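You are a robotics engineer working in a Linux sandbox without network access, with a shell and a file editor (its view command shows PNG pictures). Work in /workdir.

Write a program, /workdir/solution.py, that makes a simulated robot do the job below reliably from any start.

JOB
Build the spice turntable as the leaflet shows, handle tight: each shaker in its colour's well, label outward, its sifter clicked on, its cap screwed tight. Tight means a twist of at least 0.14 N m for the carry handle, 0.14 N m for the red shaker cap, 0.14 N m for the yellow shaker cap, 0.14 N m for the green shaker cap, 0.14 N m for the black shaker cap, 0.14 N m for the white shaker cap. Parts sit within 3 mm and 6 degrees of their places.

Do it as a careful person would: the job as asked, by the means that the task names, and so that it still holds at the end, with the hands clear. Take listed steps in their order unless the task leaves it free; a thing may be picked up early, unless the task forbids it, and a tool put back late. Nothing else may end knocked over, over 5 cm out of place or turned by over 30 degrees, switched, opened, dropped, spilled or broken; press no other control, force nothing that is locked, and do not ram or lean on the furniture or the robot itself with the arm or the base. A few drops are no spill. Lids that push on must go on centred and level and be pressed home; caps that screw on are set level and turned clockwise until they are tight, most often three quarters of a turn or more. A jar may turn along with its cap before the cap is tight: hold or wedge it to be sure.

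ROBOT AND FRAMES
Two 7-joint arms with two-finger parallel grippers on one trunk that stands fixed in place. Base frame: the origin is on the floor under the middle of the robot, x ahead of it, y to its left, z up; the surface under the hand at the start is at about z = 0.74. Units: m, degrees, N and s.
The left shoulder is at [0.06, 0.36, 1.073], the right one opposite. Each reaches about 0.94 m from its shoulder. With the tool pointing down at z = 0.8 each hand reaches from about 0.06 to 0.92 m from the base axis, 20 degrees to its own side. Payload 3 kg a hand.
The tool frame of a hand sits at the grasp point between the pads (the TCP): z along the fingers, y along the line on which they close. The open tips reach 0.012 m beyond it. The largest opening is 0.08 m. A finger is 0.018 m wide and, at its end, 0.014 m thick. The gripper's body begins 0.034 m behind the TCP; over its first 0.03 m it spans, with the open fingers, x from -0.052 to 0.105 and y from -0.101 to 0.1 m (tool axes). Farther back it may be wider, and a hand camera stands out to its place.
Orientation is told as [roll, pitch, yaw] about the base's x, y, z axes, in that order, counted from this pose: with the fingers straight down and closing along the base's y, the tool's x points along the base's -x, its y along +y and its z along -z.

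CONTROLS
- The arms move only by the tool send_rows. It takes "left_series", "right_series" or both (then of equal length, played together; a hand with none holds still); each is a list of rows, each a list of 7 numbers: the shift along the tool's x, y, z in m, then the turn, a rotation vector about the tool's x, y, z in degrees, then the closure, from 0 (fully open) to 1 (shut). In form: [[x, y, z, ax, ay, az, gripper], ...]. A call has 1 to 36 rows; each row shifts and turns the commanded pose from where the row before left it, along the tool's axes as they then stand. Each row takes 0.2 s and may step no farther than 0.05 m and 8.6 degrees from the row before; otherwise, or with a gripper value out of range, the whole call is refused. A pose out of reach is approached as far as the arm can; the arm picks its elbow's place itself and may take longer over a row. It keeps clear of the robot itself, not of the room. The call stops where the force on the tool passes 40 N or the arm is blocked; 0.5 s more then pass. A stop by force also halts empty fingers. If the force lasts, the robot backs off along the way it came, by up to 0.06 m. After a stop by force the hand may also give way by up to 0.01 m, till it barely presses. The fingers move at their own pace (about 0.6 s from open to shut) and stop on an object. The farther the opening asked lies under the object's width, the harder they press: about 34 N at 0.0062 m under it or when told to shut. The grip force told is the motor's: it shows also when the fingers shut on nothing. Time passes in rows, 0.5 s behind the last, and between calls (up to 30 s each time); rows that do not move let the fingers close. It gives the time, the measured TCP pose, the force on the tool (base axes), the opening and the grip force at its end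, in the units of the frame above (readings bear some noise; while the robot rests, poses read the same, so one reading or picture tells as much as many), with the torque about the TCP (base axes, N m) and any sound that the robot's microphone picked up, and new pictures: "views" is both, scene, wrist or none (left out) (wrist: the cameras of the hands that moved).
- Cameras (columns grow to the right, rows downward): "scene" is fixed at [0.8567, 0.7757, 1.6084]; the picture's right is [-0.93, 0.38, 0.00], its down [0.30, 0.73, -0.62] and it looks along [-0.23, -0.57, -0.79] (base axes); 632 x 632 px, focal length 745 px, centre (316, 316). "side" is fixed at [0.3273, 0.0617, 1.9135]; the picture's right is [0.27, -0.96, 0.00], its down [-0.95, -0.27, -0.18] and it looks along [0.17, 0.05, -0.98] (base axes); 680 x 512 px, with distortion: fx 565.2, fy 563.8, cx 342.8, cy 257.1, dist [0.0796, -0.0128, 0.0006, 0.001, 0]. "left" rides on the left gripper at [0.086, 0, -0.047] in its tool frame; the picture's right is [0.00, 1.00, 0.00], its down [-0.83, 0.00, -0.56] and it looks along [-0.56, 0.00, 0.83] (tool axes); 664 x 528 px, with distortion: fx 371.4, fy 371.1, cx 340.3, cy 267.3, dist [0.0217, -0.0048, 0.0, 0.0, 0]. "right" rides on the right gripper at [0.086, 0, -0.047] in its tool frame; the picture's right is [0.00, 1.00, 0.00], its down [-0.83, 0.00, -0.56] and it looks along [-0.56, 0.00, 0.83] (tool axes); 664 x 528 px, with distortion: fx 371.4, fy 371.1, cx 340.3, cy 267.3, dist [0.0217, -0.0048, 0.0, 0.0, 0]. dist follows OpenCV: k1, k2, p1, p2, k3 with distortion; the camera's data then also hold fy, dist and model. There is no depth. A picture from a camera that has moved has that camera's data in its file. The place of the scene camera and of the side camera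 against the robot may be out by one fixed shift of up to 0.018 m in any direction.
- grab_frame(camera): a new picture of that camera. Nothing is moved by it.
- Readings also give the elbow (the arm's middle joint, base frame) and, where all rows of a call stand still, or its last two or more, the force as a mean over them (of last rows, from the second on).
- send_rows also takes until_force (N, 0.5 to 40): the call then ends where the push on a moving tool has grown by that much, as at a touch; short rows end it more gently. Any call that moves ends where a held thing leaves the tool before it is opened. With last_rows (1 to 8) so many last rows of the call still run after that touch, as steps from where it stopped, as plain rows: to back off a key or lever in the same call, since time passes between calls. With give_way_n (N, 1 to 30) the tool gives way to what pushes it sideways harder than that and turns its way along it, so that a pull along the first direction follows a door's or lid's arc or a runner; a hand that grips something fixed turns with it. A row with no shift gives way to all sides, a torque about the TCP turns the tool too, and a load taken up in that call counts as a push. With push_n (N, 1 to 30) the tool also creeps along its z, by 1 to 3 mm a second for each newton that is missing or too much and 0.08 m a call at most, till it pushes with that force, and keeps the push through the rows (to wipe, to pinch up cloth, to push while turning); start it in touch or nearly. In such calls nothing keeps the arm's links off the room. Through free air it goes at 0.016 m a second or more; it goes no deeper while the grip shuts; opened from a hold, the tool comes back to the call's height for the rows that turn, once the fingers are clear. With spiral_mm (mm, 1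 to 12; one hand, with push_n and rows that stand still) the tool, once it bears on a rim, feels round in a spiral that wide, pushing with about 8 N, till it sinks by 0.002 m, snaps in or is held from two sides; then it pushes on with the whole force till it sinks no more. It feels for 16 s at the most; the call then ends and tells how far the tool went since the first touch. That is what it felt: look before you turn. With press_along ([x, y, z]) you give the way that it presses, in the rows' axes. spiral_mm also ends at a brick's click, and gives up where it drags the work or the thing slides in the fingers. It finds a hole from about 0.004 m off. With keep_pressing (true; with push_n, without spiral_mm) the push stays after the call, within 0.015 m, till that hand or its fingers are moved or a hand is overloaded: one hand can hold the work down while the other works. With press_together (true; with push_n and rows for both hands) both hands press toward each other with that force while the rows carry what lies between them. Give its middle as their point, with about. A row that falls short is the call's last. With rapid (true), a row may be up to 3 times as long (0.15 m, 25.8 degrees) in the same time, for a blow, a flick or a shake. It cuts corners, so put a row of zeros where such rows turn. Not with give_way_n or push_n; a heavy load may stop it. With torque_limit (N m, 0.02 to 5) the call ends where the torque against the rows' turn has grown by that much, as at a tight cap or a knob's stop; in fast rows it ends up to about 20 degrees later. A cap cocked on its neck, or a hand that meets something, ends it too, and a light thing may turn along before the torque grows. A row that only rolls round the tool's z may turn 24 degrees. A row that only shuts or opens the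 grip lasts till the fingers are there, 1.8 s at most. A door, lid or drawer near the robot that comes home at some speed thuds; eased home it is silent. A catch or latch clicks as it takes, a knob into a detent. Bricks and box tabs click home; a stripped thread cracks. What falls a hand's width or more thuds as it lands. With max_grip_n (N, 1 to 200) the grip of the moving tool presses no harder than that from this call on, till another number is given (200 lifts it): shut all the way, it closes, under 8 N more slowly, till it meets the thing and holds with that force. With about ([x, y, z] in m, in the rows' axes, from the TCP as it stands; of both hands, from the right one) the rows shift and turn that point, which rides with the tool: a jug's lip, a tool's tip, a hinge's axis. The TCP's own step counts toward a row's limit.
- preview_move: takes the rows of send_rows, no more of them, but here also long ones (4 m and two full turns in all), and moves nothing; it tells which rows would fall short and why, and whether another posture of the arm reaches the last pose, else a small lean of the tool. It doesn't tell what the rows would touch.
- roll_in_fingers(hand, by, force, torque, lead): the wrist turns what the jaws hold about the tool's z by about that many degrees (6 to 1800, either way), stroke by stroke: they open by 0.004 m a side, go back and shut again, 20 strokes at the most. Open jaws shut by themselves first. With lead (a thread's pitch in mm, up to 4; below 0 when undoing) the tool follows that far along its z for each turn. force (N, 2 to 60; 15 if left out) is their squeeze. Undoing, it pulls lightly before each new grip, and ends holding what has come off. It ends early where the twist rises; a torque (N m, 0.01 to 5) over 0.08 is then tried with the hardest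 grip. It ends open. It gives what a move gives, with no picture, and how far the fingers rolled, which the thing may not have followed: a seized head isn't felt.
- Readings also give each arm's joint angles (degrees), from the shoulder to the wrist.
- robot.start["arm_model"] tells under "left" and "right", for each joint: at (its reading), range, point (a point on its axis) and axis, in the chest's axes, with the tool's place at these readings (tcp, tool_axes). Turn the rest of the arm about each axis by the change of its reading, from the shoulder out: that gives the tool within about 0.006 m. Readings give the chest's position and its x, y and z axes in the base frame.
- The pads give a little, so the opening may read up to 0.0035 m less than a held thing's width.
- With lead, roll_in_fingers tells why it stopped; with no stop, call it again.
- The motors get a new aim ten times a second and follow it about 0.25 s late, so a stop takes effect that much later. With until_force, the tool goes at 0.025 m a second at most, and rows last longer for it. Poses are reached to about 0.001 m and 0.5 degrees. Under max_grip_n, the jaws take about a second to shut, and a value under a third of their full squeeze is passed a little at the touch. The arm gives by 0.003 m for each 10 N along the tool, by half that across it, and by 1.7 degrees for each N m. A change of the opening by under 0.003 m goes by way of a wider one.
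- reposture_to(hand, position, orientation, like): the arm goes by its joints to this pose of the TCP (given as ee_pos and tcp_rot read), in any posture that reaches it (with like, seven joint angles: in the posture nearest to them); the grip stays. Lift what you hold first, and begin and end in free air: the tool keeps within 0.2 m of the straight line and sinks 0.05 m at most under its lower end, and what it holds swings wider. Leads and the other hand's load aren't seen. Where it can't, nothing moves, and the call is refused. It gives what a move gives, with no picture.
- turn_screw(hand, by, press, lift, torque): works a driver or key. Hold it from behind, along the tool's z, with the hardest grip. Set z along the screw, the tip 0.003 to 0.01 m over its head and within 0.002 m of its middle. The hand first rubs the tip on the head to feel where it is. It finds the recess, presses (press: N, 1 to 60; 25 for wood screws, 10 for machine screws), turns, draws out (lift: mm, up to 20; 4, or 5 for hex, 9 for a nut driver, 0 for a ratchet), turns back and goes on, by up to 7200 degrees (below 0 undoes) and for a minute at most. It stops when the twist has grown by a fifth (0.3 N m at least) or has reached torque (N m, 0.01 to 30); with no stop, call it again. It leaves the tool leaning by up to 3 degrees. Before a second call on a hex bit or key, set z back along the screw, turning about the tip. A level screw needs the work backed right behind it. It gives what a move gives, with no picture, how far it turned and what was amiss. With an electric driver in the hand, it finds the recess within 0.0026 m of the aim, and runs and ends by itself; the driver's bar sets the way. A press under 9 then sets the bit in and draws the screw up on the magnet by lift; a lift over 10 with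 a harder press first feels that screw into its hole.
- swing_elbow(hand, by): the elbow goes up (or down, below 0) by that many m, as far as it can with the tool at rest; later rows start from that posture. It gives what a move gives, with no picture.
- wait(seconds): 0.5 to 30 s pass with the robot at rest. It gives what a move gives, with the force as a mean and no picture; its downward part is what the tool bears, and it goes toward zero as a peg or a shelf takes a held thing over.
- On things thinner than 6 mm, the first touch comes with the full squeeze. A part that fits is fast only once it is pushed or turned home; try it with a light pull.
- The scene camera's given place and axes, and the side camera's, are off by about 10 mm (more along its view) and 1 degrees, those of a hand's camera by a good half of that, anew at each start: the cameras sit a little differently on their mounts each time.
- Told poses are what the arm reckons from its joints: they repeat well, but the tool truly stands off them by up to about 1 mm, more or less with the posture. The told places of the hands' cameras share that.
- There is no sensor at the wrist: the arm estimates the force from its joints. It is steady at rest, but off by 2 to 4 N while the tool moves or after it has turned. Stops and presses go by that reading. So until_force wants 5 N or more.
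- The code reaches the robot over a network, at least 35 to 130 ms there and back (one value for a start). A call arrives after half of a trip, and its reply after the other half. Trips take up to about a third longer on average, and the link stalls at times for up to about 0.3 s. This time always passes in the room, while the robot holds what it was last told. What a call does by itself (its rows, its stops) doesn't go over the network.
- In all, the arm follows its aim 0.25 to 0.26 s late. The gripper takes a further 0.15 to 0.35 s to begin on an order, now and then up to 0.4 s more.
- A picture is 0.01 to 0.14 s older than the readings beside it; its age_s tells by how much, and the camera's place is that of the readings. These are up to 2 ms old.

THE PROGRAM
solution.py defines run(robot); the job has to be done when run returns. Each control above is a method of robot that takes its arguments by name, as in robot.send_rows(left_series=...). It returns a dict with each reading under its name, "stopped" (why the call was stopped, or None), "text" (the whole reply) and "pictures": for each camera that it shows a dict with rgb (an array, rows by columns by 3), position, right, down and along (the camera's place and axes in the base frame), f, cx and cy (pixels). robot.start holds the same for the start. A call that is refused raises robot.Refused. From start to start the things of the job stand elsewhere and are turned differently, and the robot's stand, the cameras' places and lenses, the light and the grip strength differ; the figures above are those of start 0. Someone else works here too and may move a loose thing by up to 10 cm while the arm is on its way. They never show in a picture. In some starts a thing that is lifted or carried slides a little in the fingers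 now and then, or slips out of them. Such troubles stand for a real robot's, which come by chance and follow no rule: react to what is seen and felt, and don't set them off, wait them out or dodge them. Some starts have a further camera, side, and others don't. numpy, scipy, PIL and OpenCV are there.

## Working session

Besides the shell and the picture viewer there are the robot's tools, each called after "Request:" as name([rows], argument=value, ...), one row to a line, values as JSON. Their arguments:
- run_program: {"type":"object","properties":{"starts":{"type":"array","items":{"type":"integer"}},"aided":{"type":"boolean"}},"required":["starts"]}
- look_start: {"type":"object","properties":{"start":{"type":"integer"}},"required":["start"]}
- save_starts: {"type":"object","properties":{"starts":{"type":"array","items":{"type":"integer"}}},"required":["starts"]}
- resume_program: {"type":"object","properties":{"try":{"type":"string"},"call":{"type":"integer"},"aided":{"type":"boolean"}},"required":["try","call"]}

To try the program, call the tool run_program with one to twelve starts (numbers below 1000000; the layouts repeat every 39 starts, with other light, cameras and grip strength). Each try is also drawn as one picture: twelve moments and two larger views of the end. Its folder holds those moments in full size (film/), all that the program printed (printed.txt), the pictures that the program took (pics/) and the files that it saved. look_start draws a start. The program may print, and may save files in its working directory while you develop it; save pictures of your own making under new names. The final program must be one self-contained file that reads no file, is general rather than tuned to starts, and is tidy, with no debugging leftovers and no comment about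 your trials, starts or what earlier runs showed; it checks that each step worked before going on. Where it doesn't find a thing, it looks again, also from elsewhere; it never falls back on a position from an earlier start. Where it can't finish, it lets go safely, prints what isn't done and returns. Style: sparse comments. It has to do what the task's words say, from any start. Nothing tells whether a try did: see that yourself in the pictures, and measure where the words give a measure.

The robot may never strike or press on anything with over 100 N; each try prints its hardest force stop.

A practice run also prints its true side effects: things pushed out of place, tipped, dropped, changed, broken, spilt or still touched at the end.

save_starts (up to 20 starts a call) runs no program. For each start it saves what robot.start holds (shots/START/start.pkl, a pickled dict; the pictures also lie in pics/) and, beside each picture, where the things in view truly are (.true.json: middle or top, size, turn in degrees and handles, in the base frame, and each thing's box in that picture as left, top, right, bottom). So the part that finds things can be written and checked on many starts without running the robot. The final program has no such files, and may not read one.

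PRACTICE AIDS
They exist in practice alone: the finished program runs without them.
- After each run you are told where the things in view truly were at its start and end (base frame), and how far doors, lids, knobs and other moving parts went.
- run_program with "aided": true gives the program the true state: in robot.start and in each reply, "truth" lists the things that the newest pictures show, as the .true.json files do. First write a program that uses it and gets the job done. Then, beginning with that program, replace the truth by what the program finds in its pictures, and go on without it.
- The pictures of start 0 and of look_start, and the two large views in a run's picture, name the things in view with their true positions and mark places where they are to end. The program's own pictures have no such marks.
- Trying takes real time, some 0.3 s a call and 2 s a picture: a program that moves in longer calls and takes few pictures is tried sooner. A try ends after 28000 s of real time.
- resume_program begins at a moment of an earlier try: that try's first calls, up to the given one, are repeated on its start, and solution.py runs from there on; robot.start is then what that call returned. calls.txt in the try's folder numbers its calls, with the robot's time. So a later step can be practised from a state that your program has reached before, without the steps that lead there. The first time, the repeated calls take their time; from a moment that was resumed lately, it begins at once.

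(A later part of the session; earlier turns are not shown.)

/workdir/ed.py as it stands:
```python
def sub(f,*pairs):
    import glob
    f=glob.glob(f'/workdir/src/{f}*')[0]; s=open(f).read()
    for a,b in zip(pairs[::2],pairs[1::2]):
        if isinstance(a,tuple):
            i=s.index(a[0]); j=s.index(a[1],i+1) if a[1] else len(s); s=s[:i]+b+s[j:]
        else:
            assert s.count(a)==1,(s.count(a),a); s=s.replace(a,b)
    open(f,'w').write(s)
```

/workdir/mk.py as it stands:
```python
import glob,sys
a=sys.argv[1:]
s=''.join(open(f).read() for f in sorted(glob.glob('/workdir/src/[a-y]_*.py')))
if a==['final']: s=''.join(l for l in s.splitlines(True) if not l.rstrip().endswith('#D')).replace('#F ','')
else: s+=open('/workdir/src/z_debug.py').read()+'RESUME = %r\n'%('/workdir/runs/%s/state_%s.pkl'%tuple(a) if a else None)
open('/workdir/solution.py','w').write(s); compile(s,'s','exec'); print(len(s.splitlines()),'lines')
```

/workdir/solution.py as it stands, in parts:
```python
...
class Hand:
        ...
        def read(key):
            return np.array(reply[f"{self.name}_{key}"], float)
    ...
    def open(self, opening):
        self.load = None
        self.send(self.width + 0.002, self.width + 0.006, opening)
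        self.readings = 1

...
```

```bash
cd /workdir && timeout 550 python3 t20.py handle 50; cat src/b_shapes.py
```

```text
handle tilt 180 roll 41 head -99 [-0.145  0.12   0.069] none
handle tilt 94 roll 26 head -12 [-0.012 -0.396  0.02 ] none
handle tilt 94 roll 8 head 103 [-0.166 -0.242  0.02 ] none
handle tilt 92 roll 6 head 119 [-0.148 -0.361  0.018] none
handle tilt 95 roll -9 head -128 [-0.147  0.274  0.021] none
handle 5 of 50 tilted 50 9
# ---------------------------------------------------------------- shapes

class Solid:
    """A drum (half: its radius) or a block (half: two half widths), sized in mm."""

    def __init__(self, half, low, high, bevel=0.0, place=Pose(), opaque=True, drawn=True):
        self.round, self.opaque, self.drawn, self.bevel = np.isscalar(half), opaque, drawn, bevel / 1000
        self.half = np.append(np.broadcast_to(half, 2), (high - low) / 2) / 1000
        self.place = place @ Pose(Z * (low + high) / 2000)

    def distance(self, points):
        local = self.place.into(points)
        out = np.abs(local) - self.half
        if self.round:
            out = np.stack([np.hypot(local[:, 0], local[:, 1]) - self.half[0], out[:, 2]], 1)
        return np.linalg.norm(np.maximum(out, 0), axis=1) + np.minimum(out.max(1), 0)

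    def hides(self, points, eye):
        start = self.place.into(points)
        ray = self.place.into(eye) - start + 1e-9
        half = self.half - 0.0002 - self.bevel / 2
        ends = np.sort([(-half - start) / ray, (half - start) / ray], axis=0)
        enter, leave = np.maximum(ends[0].max(1), 0), np.minimum(ends[1].min(1), 1)
        if self.round:
            start, ray = start[:, :2], ray[:, :2]
            length = (ray ** 2).sum(1)
            nearest = -(start * ray).sum(1) / length
            chord = np.sqrt(np.maximum(nearest ** 2 - ((start ** 2).sum(1) - half[0] ** 2) / length, 0))
            enter, leave = np.maximum(enter, nearest - chord), np.minimum(leave, nearest + chord)
        return enter < leave

    @cached_property
    def creases(self):
        """Points on the edges, with the normals of the two faces that meet there."""
        core, found = self.half - self.bevel, []
        faces = (Z, -Z) if self.half[2] else (Z,)
        if self.round:
            out = toward(180 * spread(np.pi * self.half[0], 60))
            found = [(out * core + face * core, out, face) for face in faces]
        else:
            pairs = list(product((X, Y, -X, -Y), faces))
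            pairs += list(product((X, -X), (Y, -Y))) if self.half[2] else []
            for a, b in pairs:
                run = np.abs(np.cross(a, b)) * core
                found.append(((a + b) * core + np.outer(spread(run.sum(), 30), run), a, b))
        return np.concatenate([np.broadcast_arrays(*edge) for edge in found], 1)

    def outline(self, eye):
        eye = self.place.into(eye)
        points, a, b = self.creases
        along, sight = np.cross(a, b), eye - points
        facing = ((a * sight).sum(1) > 0).astype(int) + ((b * sight).sum(1) > 0)
        shown = facing == 1 if self.bevel else facing > 0
        if not self.half[2]:
            shown = sight[:, 2] > 0
        out = unit(np.cross(along, sight))
        points = points + self.bevel * out * np.sign((out * (a + b)).sum(1, keepdims=True))
        points, along = points[shown], along[shown]
        if self.round and self.half[2] and apart(eye, Z) > 1.5 * self.half[0]:
            graze = np.degrees(np.arccos(self.half[0] / apart(eye, Z)))
            rise = self.half[2] - self.bevel
            for side in (-graze, graze):
                line = toward(heading(eye) + side) * self.half[0] + np.outer(spread(rise, 30), Z * rise)
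                points, along = np.vstack([points, line]), np.vstack([along, 0 * line + Z])
        return self.place.out(points), along @ self.place.R.T

    def skin(self, spacing):
        axes = [np.linspace(-1, 1, int(2 * half / spacing) + 2) for half in self.half]
        grid = np.array(list(product(*axes)))
        grid = grid[np.abs(grid).max(1) == 1]
        if self.round:
            grid[:, :2] = unit(grid[:, :2]) * np.abs(grid[:, :2]).max(1, keepdims=True)
        return self.place.out(grid * self.half)


def spread(half_length, most):
    count = int(np.clip(half_length / 0.0017, 2, most))
    return (np.arange(count) + 0.5) * 2 / count - 1


class Shape:
    """Solids about the z axis, with the origin in the middle of the underside.

    period: the turn after which it looks the same (0: any); sure: the match that leaves no doubt that it is seen.
    """

    def __init__(self, *solids, period=0, sure=0.62):
        self.solids, self.period, self.sure = solids, period, sure
        self.bodies = [solid for solid in solids if solid.half[2]]
        corners = np.vstack([solid.skin(1.0) for solid in solids])
        self.height = corners[:, 2].max()
        self.radius = np.hypot(corners[:, 0], corners[:, 1]).max()

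    @cached_property
    def skin(self):
        return np.vstack([body.skin(max(0.005, body.half.max() / 6)) for body in self.bodies])

    def distance(self, points):
        return np.min([body.distance(points) for body in self.bodies], axis=0)

    def hides(self, points, eye):
        return np.any([body.hides(points, eye) for body in self.bodies if body.opaque], axis=0)

    def outline(self, eye):
        points, along = np.concatenate([solid.outline(eye) for solid in self.solids if solid.drawn], 1)
        shown = ~self.hides(points, eye)
        return points[shown], along[shown]


TABLE = 0.74
BOARD = TABLE + 0.012
COLOURS = ("red", "yellow", "green", "black", "white")
COLOURED = ("shaker", "sifter", "cap")
PARTS = ["foot", "ring", "deck", *(f"{colour} {kind}" for kind in COLOURED for colour in COLOURS), "handle"]
WELLS = {colour: Pose(toward(72.0 * i) * 0.062, turn(Z * 72 * i)) for i, colour in enumerate(COLOURS)}
SHAPES = {
    "board": Shape(Solid((150, 380), 0, 12), Solid((150, 380), -50, 12, opaque=False, drawn=False), period=180),
    "leaflet": Shape(Solid((148.5, 210), 0, 0), Solid((148.5, 210), -170, 0, drawn=False)),
    "foot": Shape(Solid(75, 0, 18), Solid(6, 18, 55.5), Solid(3, 55.5, 63), sure=0.5),
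    "ring": Shape(Solid(28, 0, 9), Solid(6.3, 9, 9)),
    "deck": Shape(Solid(94.4, 0, 7), Solid(14, 7, 28), Solid(6.3, 28, 28),
                  *(Solid((25, 25), 7, 25, place=well) for well in WELLS.values()), period=72, sure=0.5),
    "shaker": Shape(Solid((21, 21), 0, 66, 4.5, opaque=False), Solid(14.5, 69, 82, opaque=False),
                    Solid(17.3, 69, 69), Solid((18.5, 18.5), 3, 63, 4), Solid(12, 63, 77.5), period=90, sure=0.45),
    "sifter": Shape(Solid(17, 0, 9), Solid(2, 9, 9)),
    "cap": Shape(Solid(21, 0, 20)),
    "handle": Shape(Solid(13, 0, 8), Solid(6, 8, 87), Solid(16, 87, 112, 6), sure=0.52),
    "rim": Shape(Solid(94.4, 0, 7)),
    "turntable": Shape(Solid(94.4, 0, 123)),
}


class Thing:
    def __init__(self, kind, pose, colour=None):
        self.kind, self.shape, self.pose, self.colour = kind, SHAPES[kind], pose, colour
        self.match, self.in_sight, self.turned, self.misses = 0.0, 0.0, 0.0, []
        self.labelled, self.inverted, self.unlike = False, False, {}

    @property
    def name(self):
        return f"{self.colour} {self.kind}" if self.colour else self.kind

    @property
    def certainty(self):
        return self.match / self.shape.sure

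    @property
    def middle(self):
        return self.pose.out(Z * self.shape.height / 2)

    @property
    def skin(self):
        return self.pose.out(self.shape.skin)

    def distance(self, points):
        return self.shape.distance(self.pose.into(points))

    def overlaps(self, other):
        return apart(self.middle, other.middle) < 0.3 and min(
            a.distance(np.vstack([b.skin, b.middle])).min() for a, b in ((self, other), (other, self))) < -0.0032

    def hides(self, points, eye):
        sight = unit(points.mean(0) - eye)
        off = np.linalg.norm(np.cross(self.middle - eye, sight))
        if off > np.hypot(self.shape.radius, self.shape.height / 2) + np.ptp(points, axis=0).max():
            return np.zeros(len(points), bool)
        return self.shape.hides(self.pose.into(points), self.pose.into(eye))


@cache
def fingers(opening):
    """Both fingers, in the tool's frame."""
    return Shape(*(Solid((9, half), low, high, place=Pose(Y * side * (opening / 2 + middle / 1000)))
                   for side in (-1, 1)
                   for middle, half, low, high in ((7, 7, -10, 12), (11, 9, -22, -10), (16, 11, -40, -22))))
```

```bash
cd /workdir && cat src/e_scene.py; cat t2b.py; cat t18.py; nproc
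```

```text
# ---------------------------------------------------------------- finding things

LOOSE = (5, 5, 3, 8, 8, 8)
LEVEL = (5, 5, 0.5, 0.02, 0.02, 8)
LEANS = {"ring": (16,), "sifter": (24, 37), "cap": (22,), "shaker": (18,)}
# the radius at which a part shows its colour
PAINTED = {"shaker": 0.008, "sifter": 0.0135, "cap": 0.0185}
# log(red / green), log(blue / green) and log(brightness / the picture's) for each colour
PLASTIC = np.array([(0.95, -0.1, -0.2), (0.13, -1.05, 0.3), (-0.6, -0.55, -0.15),
                    (0.02, -0.02, -0.6), (0.0, -0.03, 0.55)])
SPICES = np.array([(0.45, -0.12, -0.15), (0.15, -0.58, 0.12), (-0.1, -0.34, -0.15),
                   (0.03, -0.05, -0.22), (0.03, -0.16, 0.36)])


def tipped(yaw, lean, roll):
    return turn(Z * yaw) @ turn(Y * lean) @ turn(Z * roll)


def rested(kind, R, xy, floor):
    shape = SHAPES[kind]
    return Pose(at(xy[:2] - R[:2, 2] * shape.height / 2, floor - (shape.skin @ R[2]).min()), R)


def stances(kind):
    """The ways in which a part can rest: upright, leaning on the board's edge, or lying."""
    shape, floors = SHAPES[kind], (TABLE, BOARD)
    yaws = np.arange(0, shape.period, 0.25 / shape.radius) if shape.period else [0]
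    ways = [*product(yaws, [0], [0], floors), *product(range(0, 360, 45), LEANS.get(kind, ()), [0], [TABLE])]
    if kind in ("shaker", "handle", "cap"):
        yaws = range(0, 180 if kind == "cap" else 360, 5 if kind == "handle" else 10)
        ways += product(yaws, [90], {0, shape.period / 2}, floors)
    return [rested(kind, tipped(yaw, lean, roll), Z, floor) for yaw, lean, roll, floor in ways]


def candidates(relief, kind, thorough):
    """Where the relief may show such a part; if thorough, also where it may have fallen on other things."""
    yield from relief.candidates(kind, stances(kind), 40)
    chance, most = np.random.default_rng(0), {"deck": 20, "shaker": 115, "handle": 115}.get(kind, 90)
    for _ in range(10 * thorough):
        ways = chance.uniform(0, (360, most, 360, 0.26), (300, 4))
        yield from relief.candidates(kind, [rested(kind, tipped(*way[:3]), Z, TABLE + way[3] ** 2) for way in ways], 2)


def paint(points, views, others=()):
    seen = []
    for view in views:
        shown = view.shows(points, others)
        if shown.mean() > 0.6:
            red, green, blue = rgb = np.median(view.sample(view.project(points[shown])[None])[0], axis=0)
            shade = rgb.mean() / view.tone[:view.finger_row:8, ::8].mean()
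            seen.append(np.log([red / green, blue / green, shade]) - view.hand.cast)
    return np.median(seen, axis=0) if seen else np.zeros(3)


def unlikeness(thing, views, others):
    """For each colour, how much worse it suits the thing than the best one does."""
    ring = toward(np.arange(0, 360, 20.0)) * PAINTED[thing.kind] + Z * min(thing.shape.height * 0.9, 0.057)
    seen = paint(thing.pose.out(ring), views, others)
    hues, shades = np.hsplit(SPICES if thing.kind == "shaker" else PLASTIC, [2])
    hues = hues * np.clip(hues @ seen[:2] / (hues ** 2).sum(1), 0.6, 1.6)[:, None]
    doubts = np.linalg.norm(np.c_[hues - seen[:2], 0.4 * (shades - seen[2])], axis=1)
    return dict(zip(COLOURS, doubts - doubts.min()))


def shows_hollow(thing, views):
    """Tells whether a cap or a sifter lies with its open side up."""
    out = toward(np.arange(0, 360, 10.0))
    rim, hollow = (thing.pose.out(out * thing.shape.radius * share + Z * thing.shape.height) for share in (0.93, 0.8))
    steps = [np.log(view.sample(view.project(rim)[None]) / view.sample(view.project(hollow)[None])) for view in views]
    return np.median(np.max(steps, axis=-1)) > 0.25


def turn_to_colours(deck, views):
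    """Turns the deck's frame so that each well is where its colour is seen."""
    ring = toward(np.arange(0, 360, 30.0)) * 0.012 + Z * 0.025
    seen = np.array([paint((deck.pose @ well).out(ring), views) for well in WELLS.values()])
    steps = min(range(5), key=lambda step: np.abs(np.roll(seen, -step, axis=0) - PLASTIC).sum())
    deck.pose = deck.pose @ Pose(R=turn(Z * 72 * steps))


def print_on_faces(shaker, views, others=()):
    """How much print each of a shaker's four faces shows; nan for a face that was not seen well."""
    across, up = np.meshgrid(np.linspace(-0.013, 0.013, 27), np.linspace(0.012, 0.054, 43))
    patch = np.c_[np.full(across.size, 0.021), across.ravel(), up.ravel()]
    prints = []
    for side in range(4):
        face = shaker.pose @ Pose(R=turn(Z * 90 * side))
        points, seen = face.out(patch), []
        for view in views:
            sight = view.camera.p - points.mean(0)
            sharpness = unit(sight) @ face.R[:, 0] / np.linalg.norm(sight)
            if sharpness > 1.0 and unit(sight) @ face.R[:, 0] > 0.3 and view.shows(points[::11], others).mean() > 0.95:
                grey = np.log(view.sample(view.project(points).reshape(43, 27, 2)).mean(2))
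                lines = grey.mean(1)
                dips = [min(lines[row - 6:row].max(), lines[row:row + 7].max()) - lines[row] for row in range(27, 34)]
                seen.append((sharpness, max(dips)))
        prints.append(np.median([amount for _, amount in sorted(seen)[-3:]]) if seen else np.nan)
    return np.array(prints)


class Scene:
    """What is known of the things on the table."""

    def __init__(self):
        self.things, self.taken = {}, []

    def __getitem__(self, name):
        if name not in self.things:
            raise Trouble(f"the {name} is not to be seen")
        return self.things[name]

    def others(self, *names):
        return [thing for name, thing in self.things.items() if name not in names]

    def missing(self, kind=""):
        return [name for name in PARTS if name not in self.things and name.endswith(kind)]

    def off_board(self, point):
        """The way from the nearest place on the board to the point."""
        board = self["board"].pose
        local, half = board.into(point)[:2], SHAPES["board"].solids[0].half[:2] - 0.008
        return board.R[:2, :2] @ (local - np.clip(local, -half, half))

    def find_furniture(self, views, relief):
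        poses = [Pose(Z * TABLE, turn(Z * yaw)) for yaw in np.arange(-6, 6.1, 0.5)]
        board = max((fit(thing, views, (5, 5, 0.1, 0.01, 0.01, 1)) for thing in relief.candidates("board", poses, 2)),
                    key=attrgetter("match"), default=None)
        if board is None:
            raise Trouble("the board is not to be seen")
        cards = [board.pose @ Pose((behind, aside, 0), turn(-Y * 60)) @ Pose(X * 0.1485)
                 for behind in (0.165, 0.175, 0.185) for aside in np.arange(-0.18, 0.19, 0.015)]
        leaflets = [fit(Thing("leaflet", card), views, (5, 5, 1, 0.02, 0.3, 0.5), reaches=(10, 6, 4, 2))
                    for card in cards]
        self.things.update(board=board, leaflet=max(leaflets, key=attrgetter("match")))

    def polish(self, thing, views):
        """The best fit among the poses that look much like the thing's own."""
        kind, pose, shape = thing.kind, thing.pose, thing.shape
        away, top = self.off_board(thing.middle), pose.out(Z * shape.height)
        on_edge = 0 < np.linalg.norm(away) < shape.radius + 0.008 + shape.height / 4
        floors = (TABLE, BOARD) if on_edge else (TABLE if away.any() else BOARD,)
        trials = [(pose, LOOSE)]
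        if pose.tilt > 60:
            for flip, slide, floor in product((0, 180), np.linspace(-0.014, 0.014, 5), floors):
                trials.append((rested(kind, turn(Z * flip) @ pose.R, thing.middle + pose.axis * slide, floor), LOOSE))
        else:
            for yaw, floor in product((-6, 0, 6) if kind == "shaker" else (0,), floors):
                trials.append((rested(kind, turn(Z * (pose.yaw + yaw)), thing.middle, floor), LEVEL))
            if on_edge and kind in LEANS:
                ways = (-45, -20, 0, 20, 45) if np.abs(away).min() > 0.002 else (0,)
                if kind == "shaker":
                    ways = [0] + [wrap(pose.yaw - heading(away), middle, 90) for middle in (-45, 45)]
                for way, lean in product(ways, range(LEANS[kind][0] - 4, LEANS[kind][-1] + 5, 4)):
                    R = turn(toward(heading(away) + way + 90) * lean) @ turn(Z * pose.yaw)
                    trials += [(rested(kind, R, xy, TABLE), LOOSE)
                               for xy in (thing.middle, top - R[:, 2] * shape.height / 2)]
        fits = [fit(Thing(kind, guess, thing.colour), views, slack, self.others(thing.name), (4, 3, 2, 2))
                for guess, slack in trials]
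        for trial in fits:
            skin = trial.skin
            gap = min(skin[:, 2].min() - TABLE, self["board"].distance(skin).min())
            trial.match = trial.match * min(trial.in_sight / 0.5, 1) - 60 * max(-gap - 0.003, 0)
        return max(fits, key=lambda trial: trial.match + 0.06 * (trial.pose.tilt < 0.1))

    def has_room_for(self, thing):
        return not any(thing.overlaps(other) for other in self.others("board"))

    def admit(self, thing, views, wanted):
        """Takes the thing for one of the wanted parts; these share out the colours as suits them best."""
        names, group = [name for name in wanted if name.endswith(thing.kind)], [thing]
        if not (self.missing(thing.kind) and self.has_room_for(thing)):
            return
        if thing.kind == "deck":
            turn_to_colours(thing, views)
        if thing.kind in COLOURED:
            thing.unlike = unlikeness(thing, views, self.others())
            group += [self[name] for name in names if name in self.things]
            ways = (list(zip(group, way)) for way in permutations(name.split()[0] for name in names))
            pairs = min(ways, key=lambda way: sum(part.unlike[colour] for part, colour in way))
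            if any(part.unlike[colour] > 0.15 for part, colour in pairs):
                return
            for name in names:
                self.things.pop(name, None)
            for part, colour in pairs:
                part.colour = colour
        self.things.update((part.name, part) for part in group)

    def find(self, relief, kinds=("foot", "deck", "ring", "cap", "handle", "sifter", "shaker"), thorough=True):
        """Looks for the missing parts, and returns the doubtful sightings, the likeliest first."""
        views, wanted, doubtful = relief.views, self.missing(), []
        for kind in filter(self.missing, kinds):
            for thing in candidates(relief, kind, thorough):
                if self.has_room_for(thing) and fit(thing, views, LOOSE, self.others()).match > 0.2:
                    thing = self.polish(thing, views)
                    if 0.6 < thing.certainty < 1:
                        thing = self.polish(thing, views)
                    if thing.certainty < 1:
                        doubtful.append(thing)
                    else:
                        self.admit(thing, views, wanted)
                if not self.missing(kind):
                    break
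        doubtful.sort(key=attrgetter("certainty"), reverse=True)
        for thing in doubtful:
            if thorough and thing.certainty > 0.8:
                self.admit(thing, views, wanted)
        return doubtful


from dev import *
runs=sys.argv[1:]
for r in runs:
    R=Run(r); t0=time.time(); ref=R.scene(0); cs=[c for c in sorted(R.v) if c<=min(R.states[0],99)][:30]; V=[R.view(c) for c in cs]
    rel=Relief(V,*TABLE_PATCH); S=Scene(); S.find_furniture(V,rel); DBG.clear(); D=S.find(rel)
    off=[(n,mm(k.middle-ref[n].middle),round(k.match,2)) for n,k in S.things.items() if n in ref.things and n not in('board','leaflet') and np.linalg.norm(k.middle-ref[n].middle)>.003]
    hints=[]
    for k in D:
        if S.missing(k.kind) and S.has_room_for(k) and all(apart(k.middle,h.middle)>.06 for h in hints): hints.append(k)
    def near(k): return next((n for n in S.missing() if n in ref.things and apart(ref[n].middle,k.middle)<.03),'?%s'%k.middle[:2].round(2))
    worst=min((k.in_sight,k.name) for k in S.others("board","leaflet"))
    print(r,round(time.time()-t0),"miss",len(S.missing()),'off',off,'hints',[(near(k),round(float(k.certainty),2)) for k in hints[max(len(S.missing())-1,0):len(S.missing())+1]],'share %.2f %s'%worst,flush=True)
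exec(open('dev.py').read())
D=pickle.load(open('v/colours.pkl','rb')); seen=set(); M={}; A={}
for r in D:
    k=r['name'].split('t')[-1]
    if k in seen: continue
    seen.add(k)
    if k in('79','80'): r['casts']={n:(np.median(r['board'][n],0)-(.11,-.17,0))*(1,1,0) for n in r['casts']}
    for n,(d,tilt) in r['things'].items():
        c,kind=n.split(); L=[x-r['casts'][h] for h in d for x in d[h]]
        if not L: continue
        s=np.median(L,0); A.setdefault(n,[]).append(s)
        hues, shades = np.hsplit(SPICES if kind == "shaker" else PLASTIC, [2])
        hues = hues * np.clip(hues @ s[:2] / (hues ** 2).sum(1), 0.6, 1.6)[:, None]
        q = np.linalg.norm(np.c_[hues - s[:2], 0.4 * (shades - s[2])], axis=1); i=COLOURS.index(c); own=q[i]; q[i]=9
        M.setdefault(n,[]).append((round(float(q.min()-own),2),round(float(own),2),COLOURS[q.argmin()][:2],k))
for n in M: print(n,np.median(A[n],0).round(2),sorted(M[n])[:4])
2
```

```bash
cd /workdir && python3 - <<'E'
from ed import sub
sub('g_', """    if lying and thing.kind == "shaker":
        nudges = [(along, 0, up) for along in (0, 6, -8) for up in (0, 4, 8)]
""", """    if lying and thing.kind == "shaker":
        nudges = [(along, 0, up) for along in (0, 6, -8) for up in (0, 4, 8)]
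    elif lying:
        nudges += [(0, 0, 6.5), (0, 0, 8.3)]
""")
E
timeout 550 python3 t20.py handle 120; python3 t18.py
```

```text
handle tilt 180 roll 41 head -99 [-0.145  0.12   0.069] none
handle tilt 180 roll 39 head -58 [-0.107  0.212  0.068] none
handle tilt 180 roll -34 head 119 [ 0.011 -0.347  0.068] none
handle 3 of 120 tilted 117 17
red shaker [ 0.41 -0.12 -0.17] [(0.22, 0.08, 'bl', '25'), (0.26, 0.05, 'bl', '20'), (0.27, 0.08, 'bl', '6'), (0.28, 0.03, 'bl', '4')]
yellow shaker [ 0.15 -0.54  0.09] [(0.06, 0.06, 'wh', '62'), (0.15, 0.05, 'wh', '81'), (0.17, 0.06, 'wh', '8'), (0.18, 0.11, 'gr', '60')]
green shaker [-0.08 -0.28 -0.15] [(0.09, 0.09, 'wh', '12'), (0.12, 0.06, 'wh', '15'), (0.13, 0.08, 'ye', '66'), (0.14, 0.03, 'bl', '28')]
black shaker [ 0.03 -0.06 -0.24] [(0.06, 0.09, 'wh', '8'), (0.08, 0.08, 'wh', '28'), (0.11, 0.04, 'gr', '27'), (0.12, 0.05, 'gr', '67')]
white shaker [ 0.03 -0.17  0.34] [(0.09, 0.07, 'gr', '12'), (0.11, 0.06, 'gr', '59'), (0.12, 0.05, 'ye', '62'), (0.12, 0.05, 'ye', '79')]
red sifter [ 1.05 -0.11 -0.12] [(0.62, 0.11, 'bl', '6'), (0.64, 0.13, 'bl', '84'), (0.71, 0.1, 'bl', '78'), (0.72, 0.11, 'bl', '8')]
yellow sifter [ 0.13 -1.31  0.29] [(0.33, 0.13, 'gr', '61'), (0.55, 0.06, 'gr', '91'), (0.58, 0.06, 'gr', '80'), (0.64, 0.04, 'gr', '17')]
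green sifter [-0.62 -0.56 -0.14] [(0.47, 0.08, 'ye', '22'), (0.6, 0.04, 'ye', '24'), (0.6, 0.05, 'ye', '7'), (0.6, 0.06, 'ye', '9')]
black sifter [ 0.03 -0.01 -0.7 ] [(0.23, 0.12, 'wh', '81'), (0.29, 0.09, 'wh', '15'), (0.34, 0.07, 'wh', '16'), (0.36, 0.06, 'wh', '62')]
white sifter [ 0.   -0.01  0.58] [(0.26, 0.1, 'bl', '83'), (0.33, 0.07, 'bl', '7'), (0.35, 0.07, 'bl', '21'), (0.39, 0.05, 'bl', '67')]
red cap [ 1.03 -0.11 -0.19] [(0.78, 0.04, 'bl', '28'), (0.79, 0.11, 'bl', '85'), (0.8, 0.09, 'bl', '16'), (0.82, 0.05, 'bl', '67')]
yellow cap [ 0.14 -1.33  0.27] [(0.69, 0.05, 'gr', '11'), (0.79, 0.13, 'gr', '21'), (0.8, 0.04, 'gr', '7'), (0.84, 0.0, 'gr', '59')]
green cap [-0.61 -0.57 -0.21] [(0.56, 0.07, 'ye', '16'), (0.59, 0.03, 'ye', '26'), (0.59, 0.08, 'ye', '9'), (0.6, 0.06, 'ye', '19')]
black cap [ 0.04 -0.02 -0.66] [(0.24, 0.11, 'wh', '15'), (0.3, 0.09, 'wh', '8'), (0.33, 0.07, 'wh', '24'), (0.35, 0.06, 'wh', '23')]
white cap [ 0.01 -0.02  0.65] [(0.35, 0.05, 'bl', '80'), (0.36, 0.06, 'bl', '21'), (0.37, 0.04, 'bl', '11'), (0.4, 0.03, 'bl', '61')]
```

```bash
cd /workdir && (timeout 570 python3 t2b.py 052_start78 052_start79 052_start80 052_start81 052_start82 > v/a.txt 2>&1 & timeout 570 python3 t2b.py 052_start83 052_start84 052_start85 052_start88 052_start91 > v/b.txt 2>&1; wait); cat v/a.txt v/b.txt | cut -c1-300
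```

```text
052_start78 29 miss 0 off [] hints [] share 0.67 white shaker
052_start79 89 miss 0 off [('foot', '[2.4 30.5 0.4]', 0.51)] hints [] share 0.57 green shaker
052_start80 273 miss 1 off [('yellow shaker', '[-84.9 291.6 -18.8]', 0.46), ('green shaker', '[16.1 556.1 34.0]', 0.49)] hints [('foot', 0.75), ('?[0.66 0.16]', 0.61)] share 0.55 green shaker
052_start83 203 miss 0 off [] hints [] share 0.67 deck
052_start84 29 miss 0 off [] hints [] share 0.64 deck
052_start85 218 miss 0 off [] hints [] share 0.70 handle
```

```bash
cd /workdir && python3 mk.py final && awk 'length>120' solution.py; python3 mk.py && python3 -c "import ast;ast.parse(open('solution.py').read())" && cp -r src src_053 && df -h /workdir | tail -1; cat src/z_debug.py
```

```text
1844 lines
1931 lines
/dev/vda        252G  9.7G   72G  12% /


import pickle, time, os
DBG = []
_D = dict(truth={}, calls=0, t=0.0, t0=time.time(), cpu=0)
np.set_printoptions(suppress=True, linewidth=200)
_N = {'turntable foot':'foot','bearing ring':'ring','turntable deck':'deck','chili shaker':'red shaker','mustard shaker':'yellow shaker','dill shaker':'green shaker','pepper shaker':'black shaker','garlic shaker':'white shaker','carry handle':'handle'}
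class Logged:
    def __init__(s, r): s.r = r; s.start = r.start; s.Refused = r.Refused
    def __getattr__(s, n):
        def f(**k):
            _D['calls'] += 1; r = getattr(s.r, n)(**k); _D['t'] = r.get('time_s', _D['t'])
            if n == 'preview_move' and 'every row is in reach' not in r['text']: log('   preview', r['text'][:150].replace('\n', ' '))
            h = [l for l in r['text'].split('\n') if 'heard' in l and 'snap' not in l]
            if h: log('   HEARD', h)
            _D['truth'].update({_N.get(t['name'], t['name'].replace('shaker cap', 'cap')): t for t in r.get('truth', [])})
            return r
        return f
def mm(v): return '[' + ' '.join('%.1f' % (x * 1000) for x in v) + ']'
def log(*a):
    with open('log.txt', 'a') as f: print('%d %.0f' % (_D['calls'], _D['t']), *a, file=f)
    if a[0] == 'END': print('sim', _D['t'], 'real', round(time.time() - _D['t0']), 'cpu', round(time.process_time()), 'calls', _D['calls'])
def keep(reply, hand):
    with open('views.pkl', 'ab') as f: pickle.dump(dict(call=_D['calls'], hand=hand.name, tool=(hand.pose.p, hand.pose.R), width=hand.width, load=hand.load and (hand.load.name, hand.hold.p, hand.hold.R), truth=dict(_D['truth']), pic={k: v for k, v in reply['pictures'][hand.name].items() if k != 'rgb'}), f)
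def report(tag, k):
    t = _D['truth'].get(k.name)
    log(tag, k.name, k.middle.round(3), 'tilt %.0f match %.2f' % (k.pose.tilt, k.match), *(('err', mm(k.middle - t['centre']), 'tilt', t['tilt'], 'dyaw %.0f' % (wrap(k.pose.yaw - t['yaw'] + 90) * (k.shape.period > 0))) if t else ()))
def truth_in(k, tool, hold):
    t = _D['truth'].get(k.name)
    return t and (mm(tool.into(np.array(t['centre'])) - hold.out(Z * k.shape.height / 2)), t['tilt'])
def truth_of(k):
    T = _D['truth']; t = T.get(k.name); s = T.get(f'{k.colour} shaker')
    return t and (t['centre'], t['yaw'], t['tilt'], s and s['yaw'], T['deck']['yaw']) or ''
def heard(hand): return [l for l in hand.text.split('\n') if 'heard' in l]
def checkpoint(b):
    st = dict(things={n: (k.kind, k.colour, k.pose.p, k.pose.R, k.labelled) for n, k in b.scene.things.items()}, mounted=list(b.mounted), done=list(b.done), hands=[(h.mount.p, h.mount.R, h.cast) for h in b.hands], main=b.hands.index(b.main), calls=_D['calls'])
    pickle.dump(st, open('state_%d.pkl' % _D['calls'], 'wb')); log('checkpoint')
def final_look(b):
    b.travel(b.main, b.main.aim.shifted(Z * .01), FULL_OPENING); vs = b.circle(b.main, b.scene['deck'].middle + Z * .03, 3, .27)
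    cv2.imwrite('final.jpg', np.hstack([(v.tone[20:420, 120:560, ::-1] / 128 - 25).clip(0, 255).astype(np.uint8) for v in vs]))
def restore(b):
    if not RESUME: return False
    st = pickle.load(open(RESUME, 'rb')); _D['calls'] = st['calls']; b.mounted = st['mounted']; b.done = st.get('done') or ['foot'] + b.mounted; b.main = b.hands[st['main']]
    for n, (kind, c, p, R, l) in st['things'].items(): b.scene.things[n] = Thing(kind, Pose(p, R), c); b.scene[n].labelled = l
    for h, (p, R, c) in zip(b.hands, st['hands']): h.mount = Pose(p, R); h.cast = c
    return True
```

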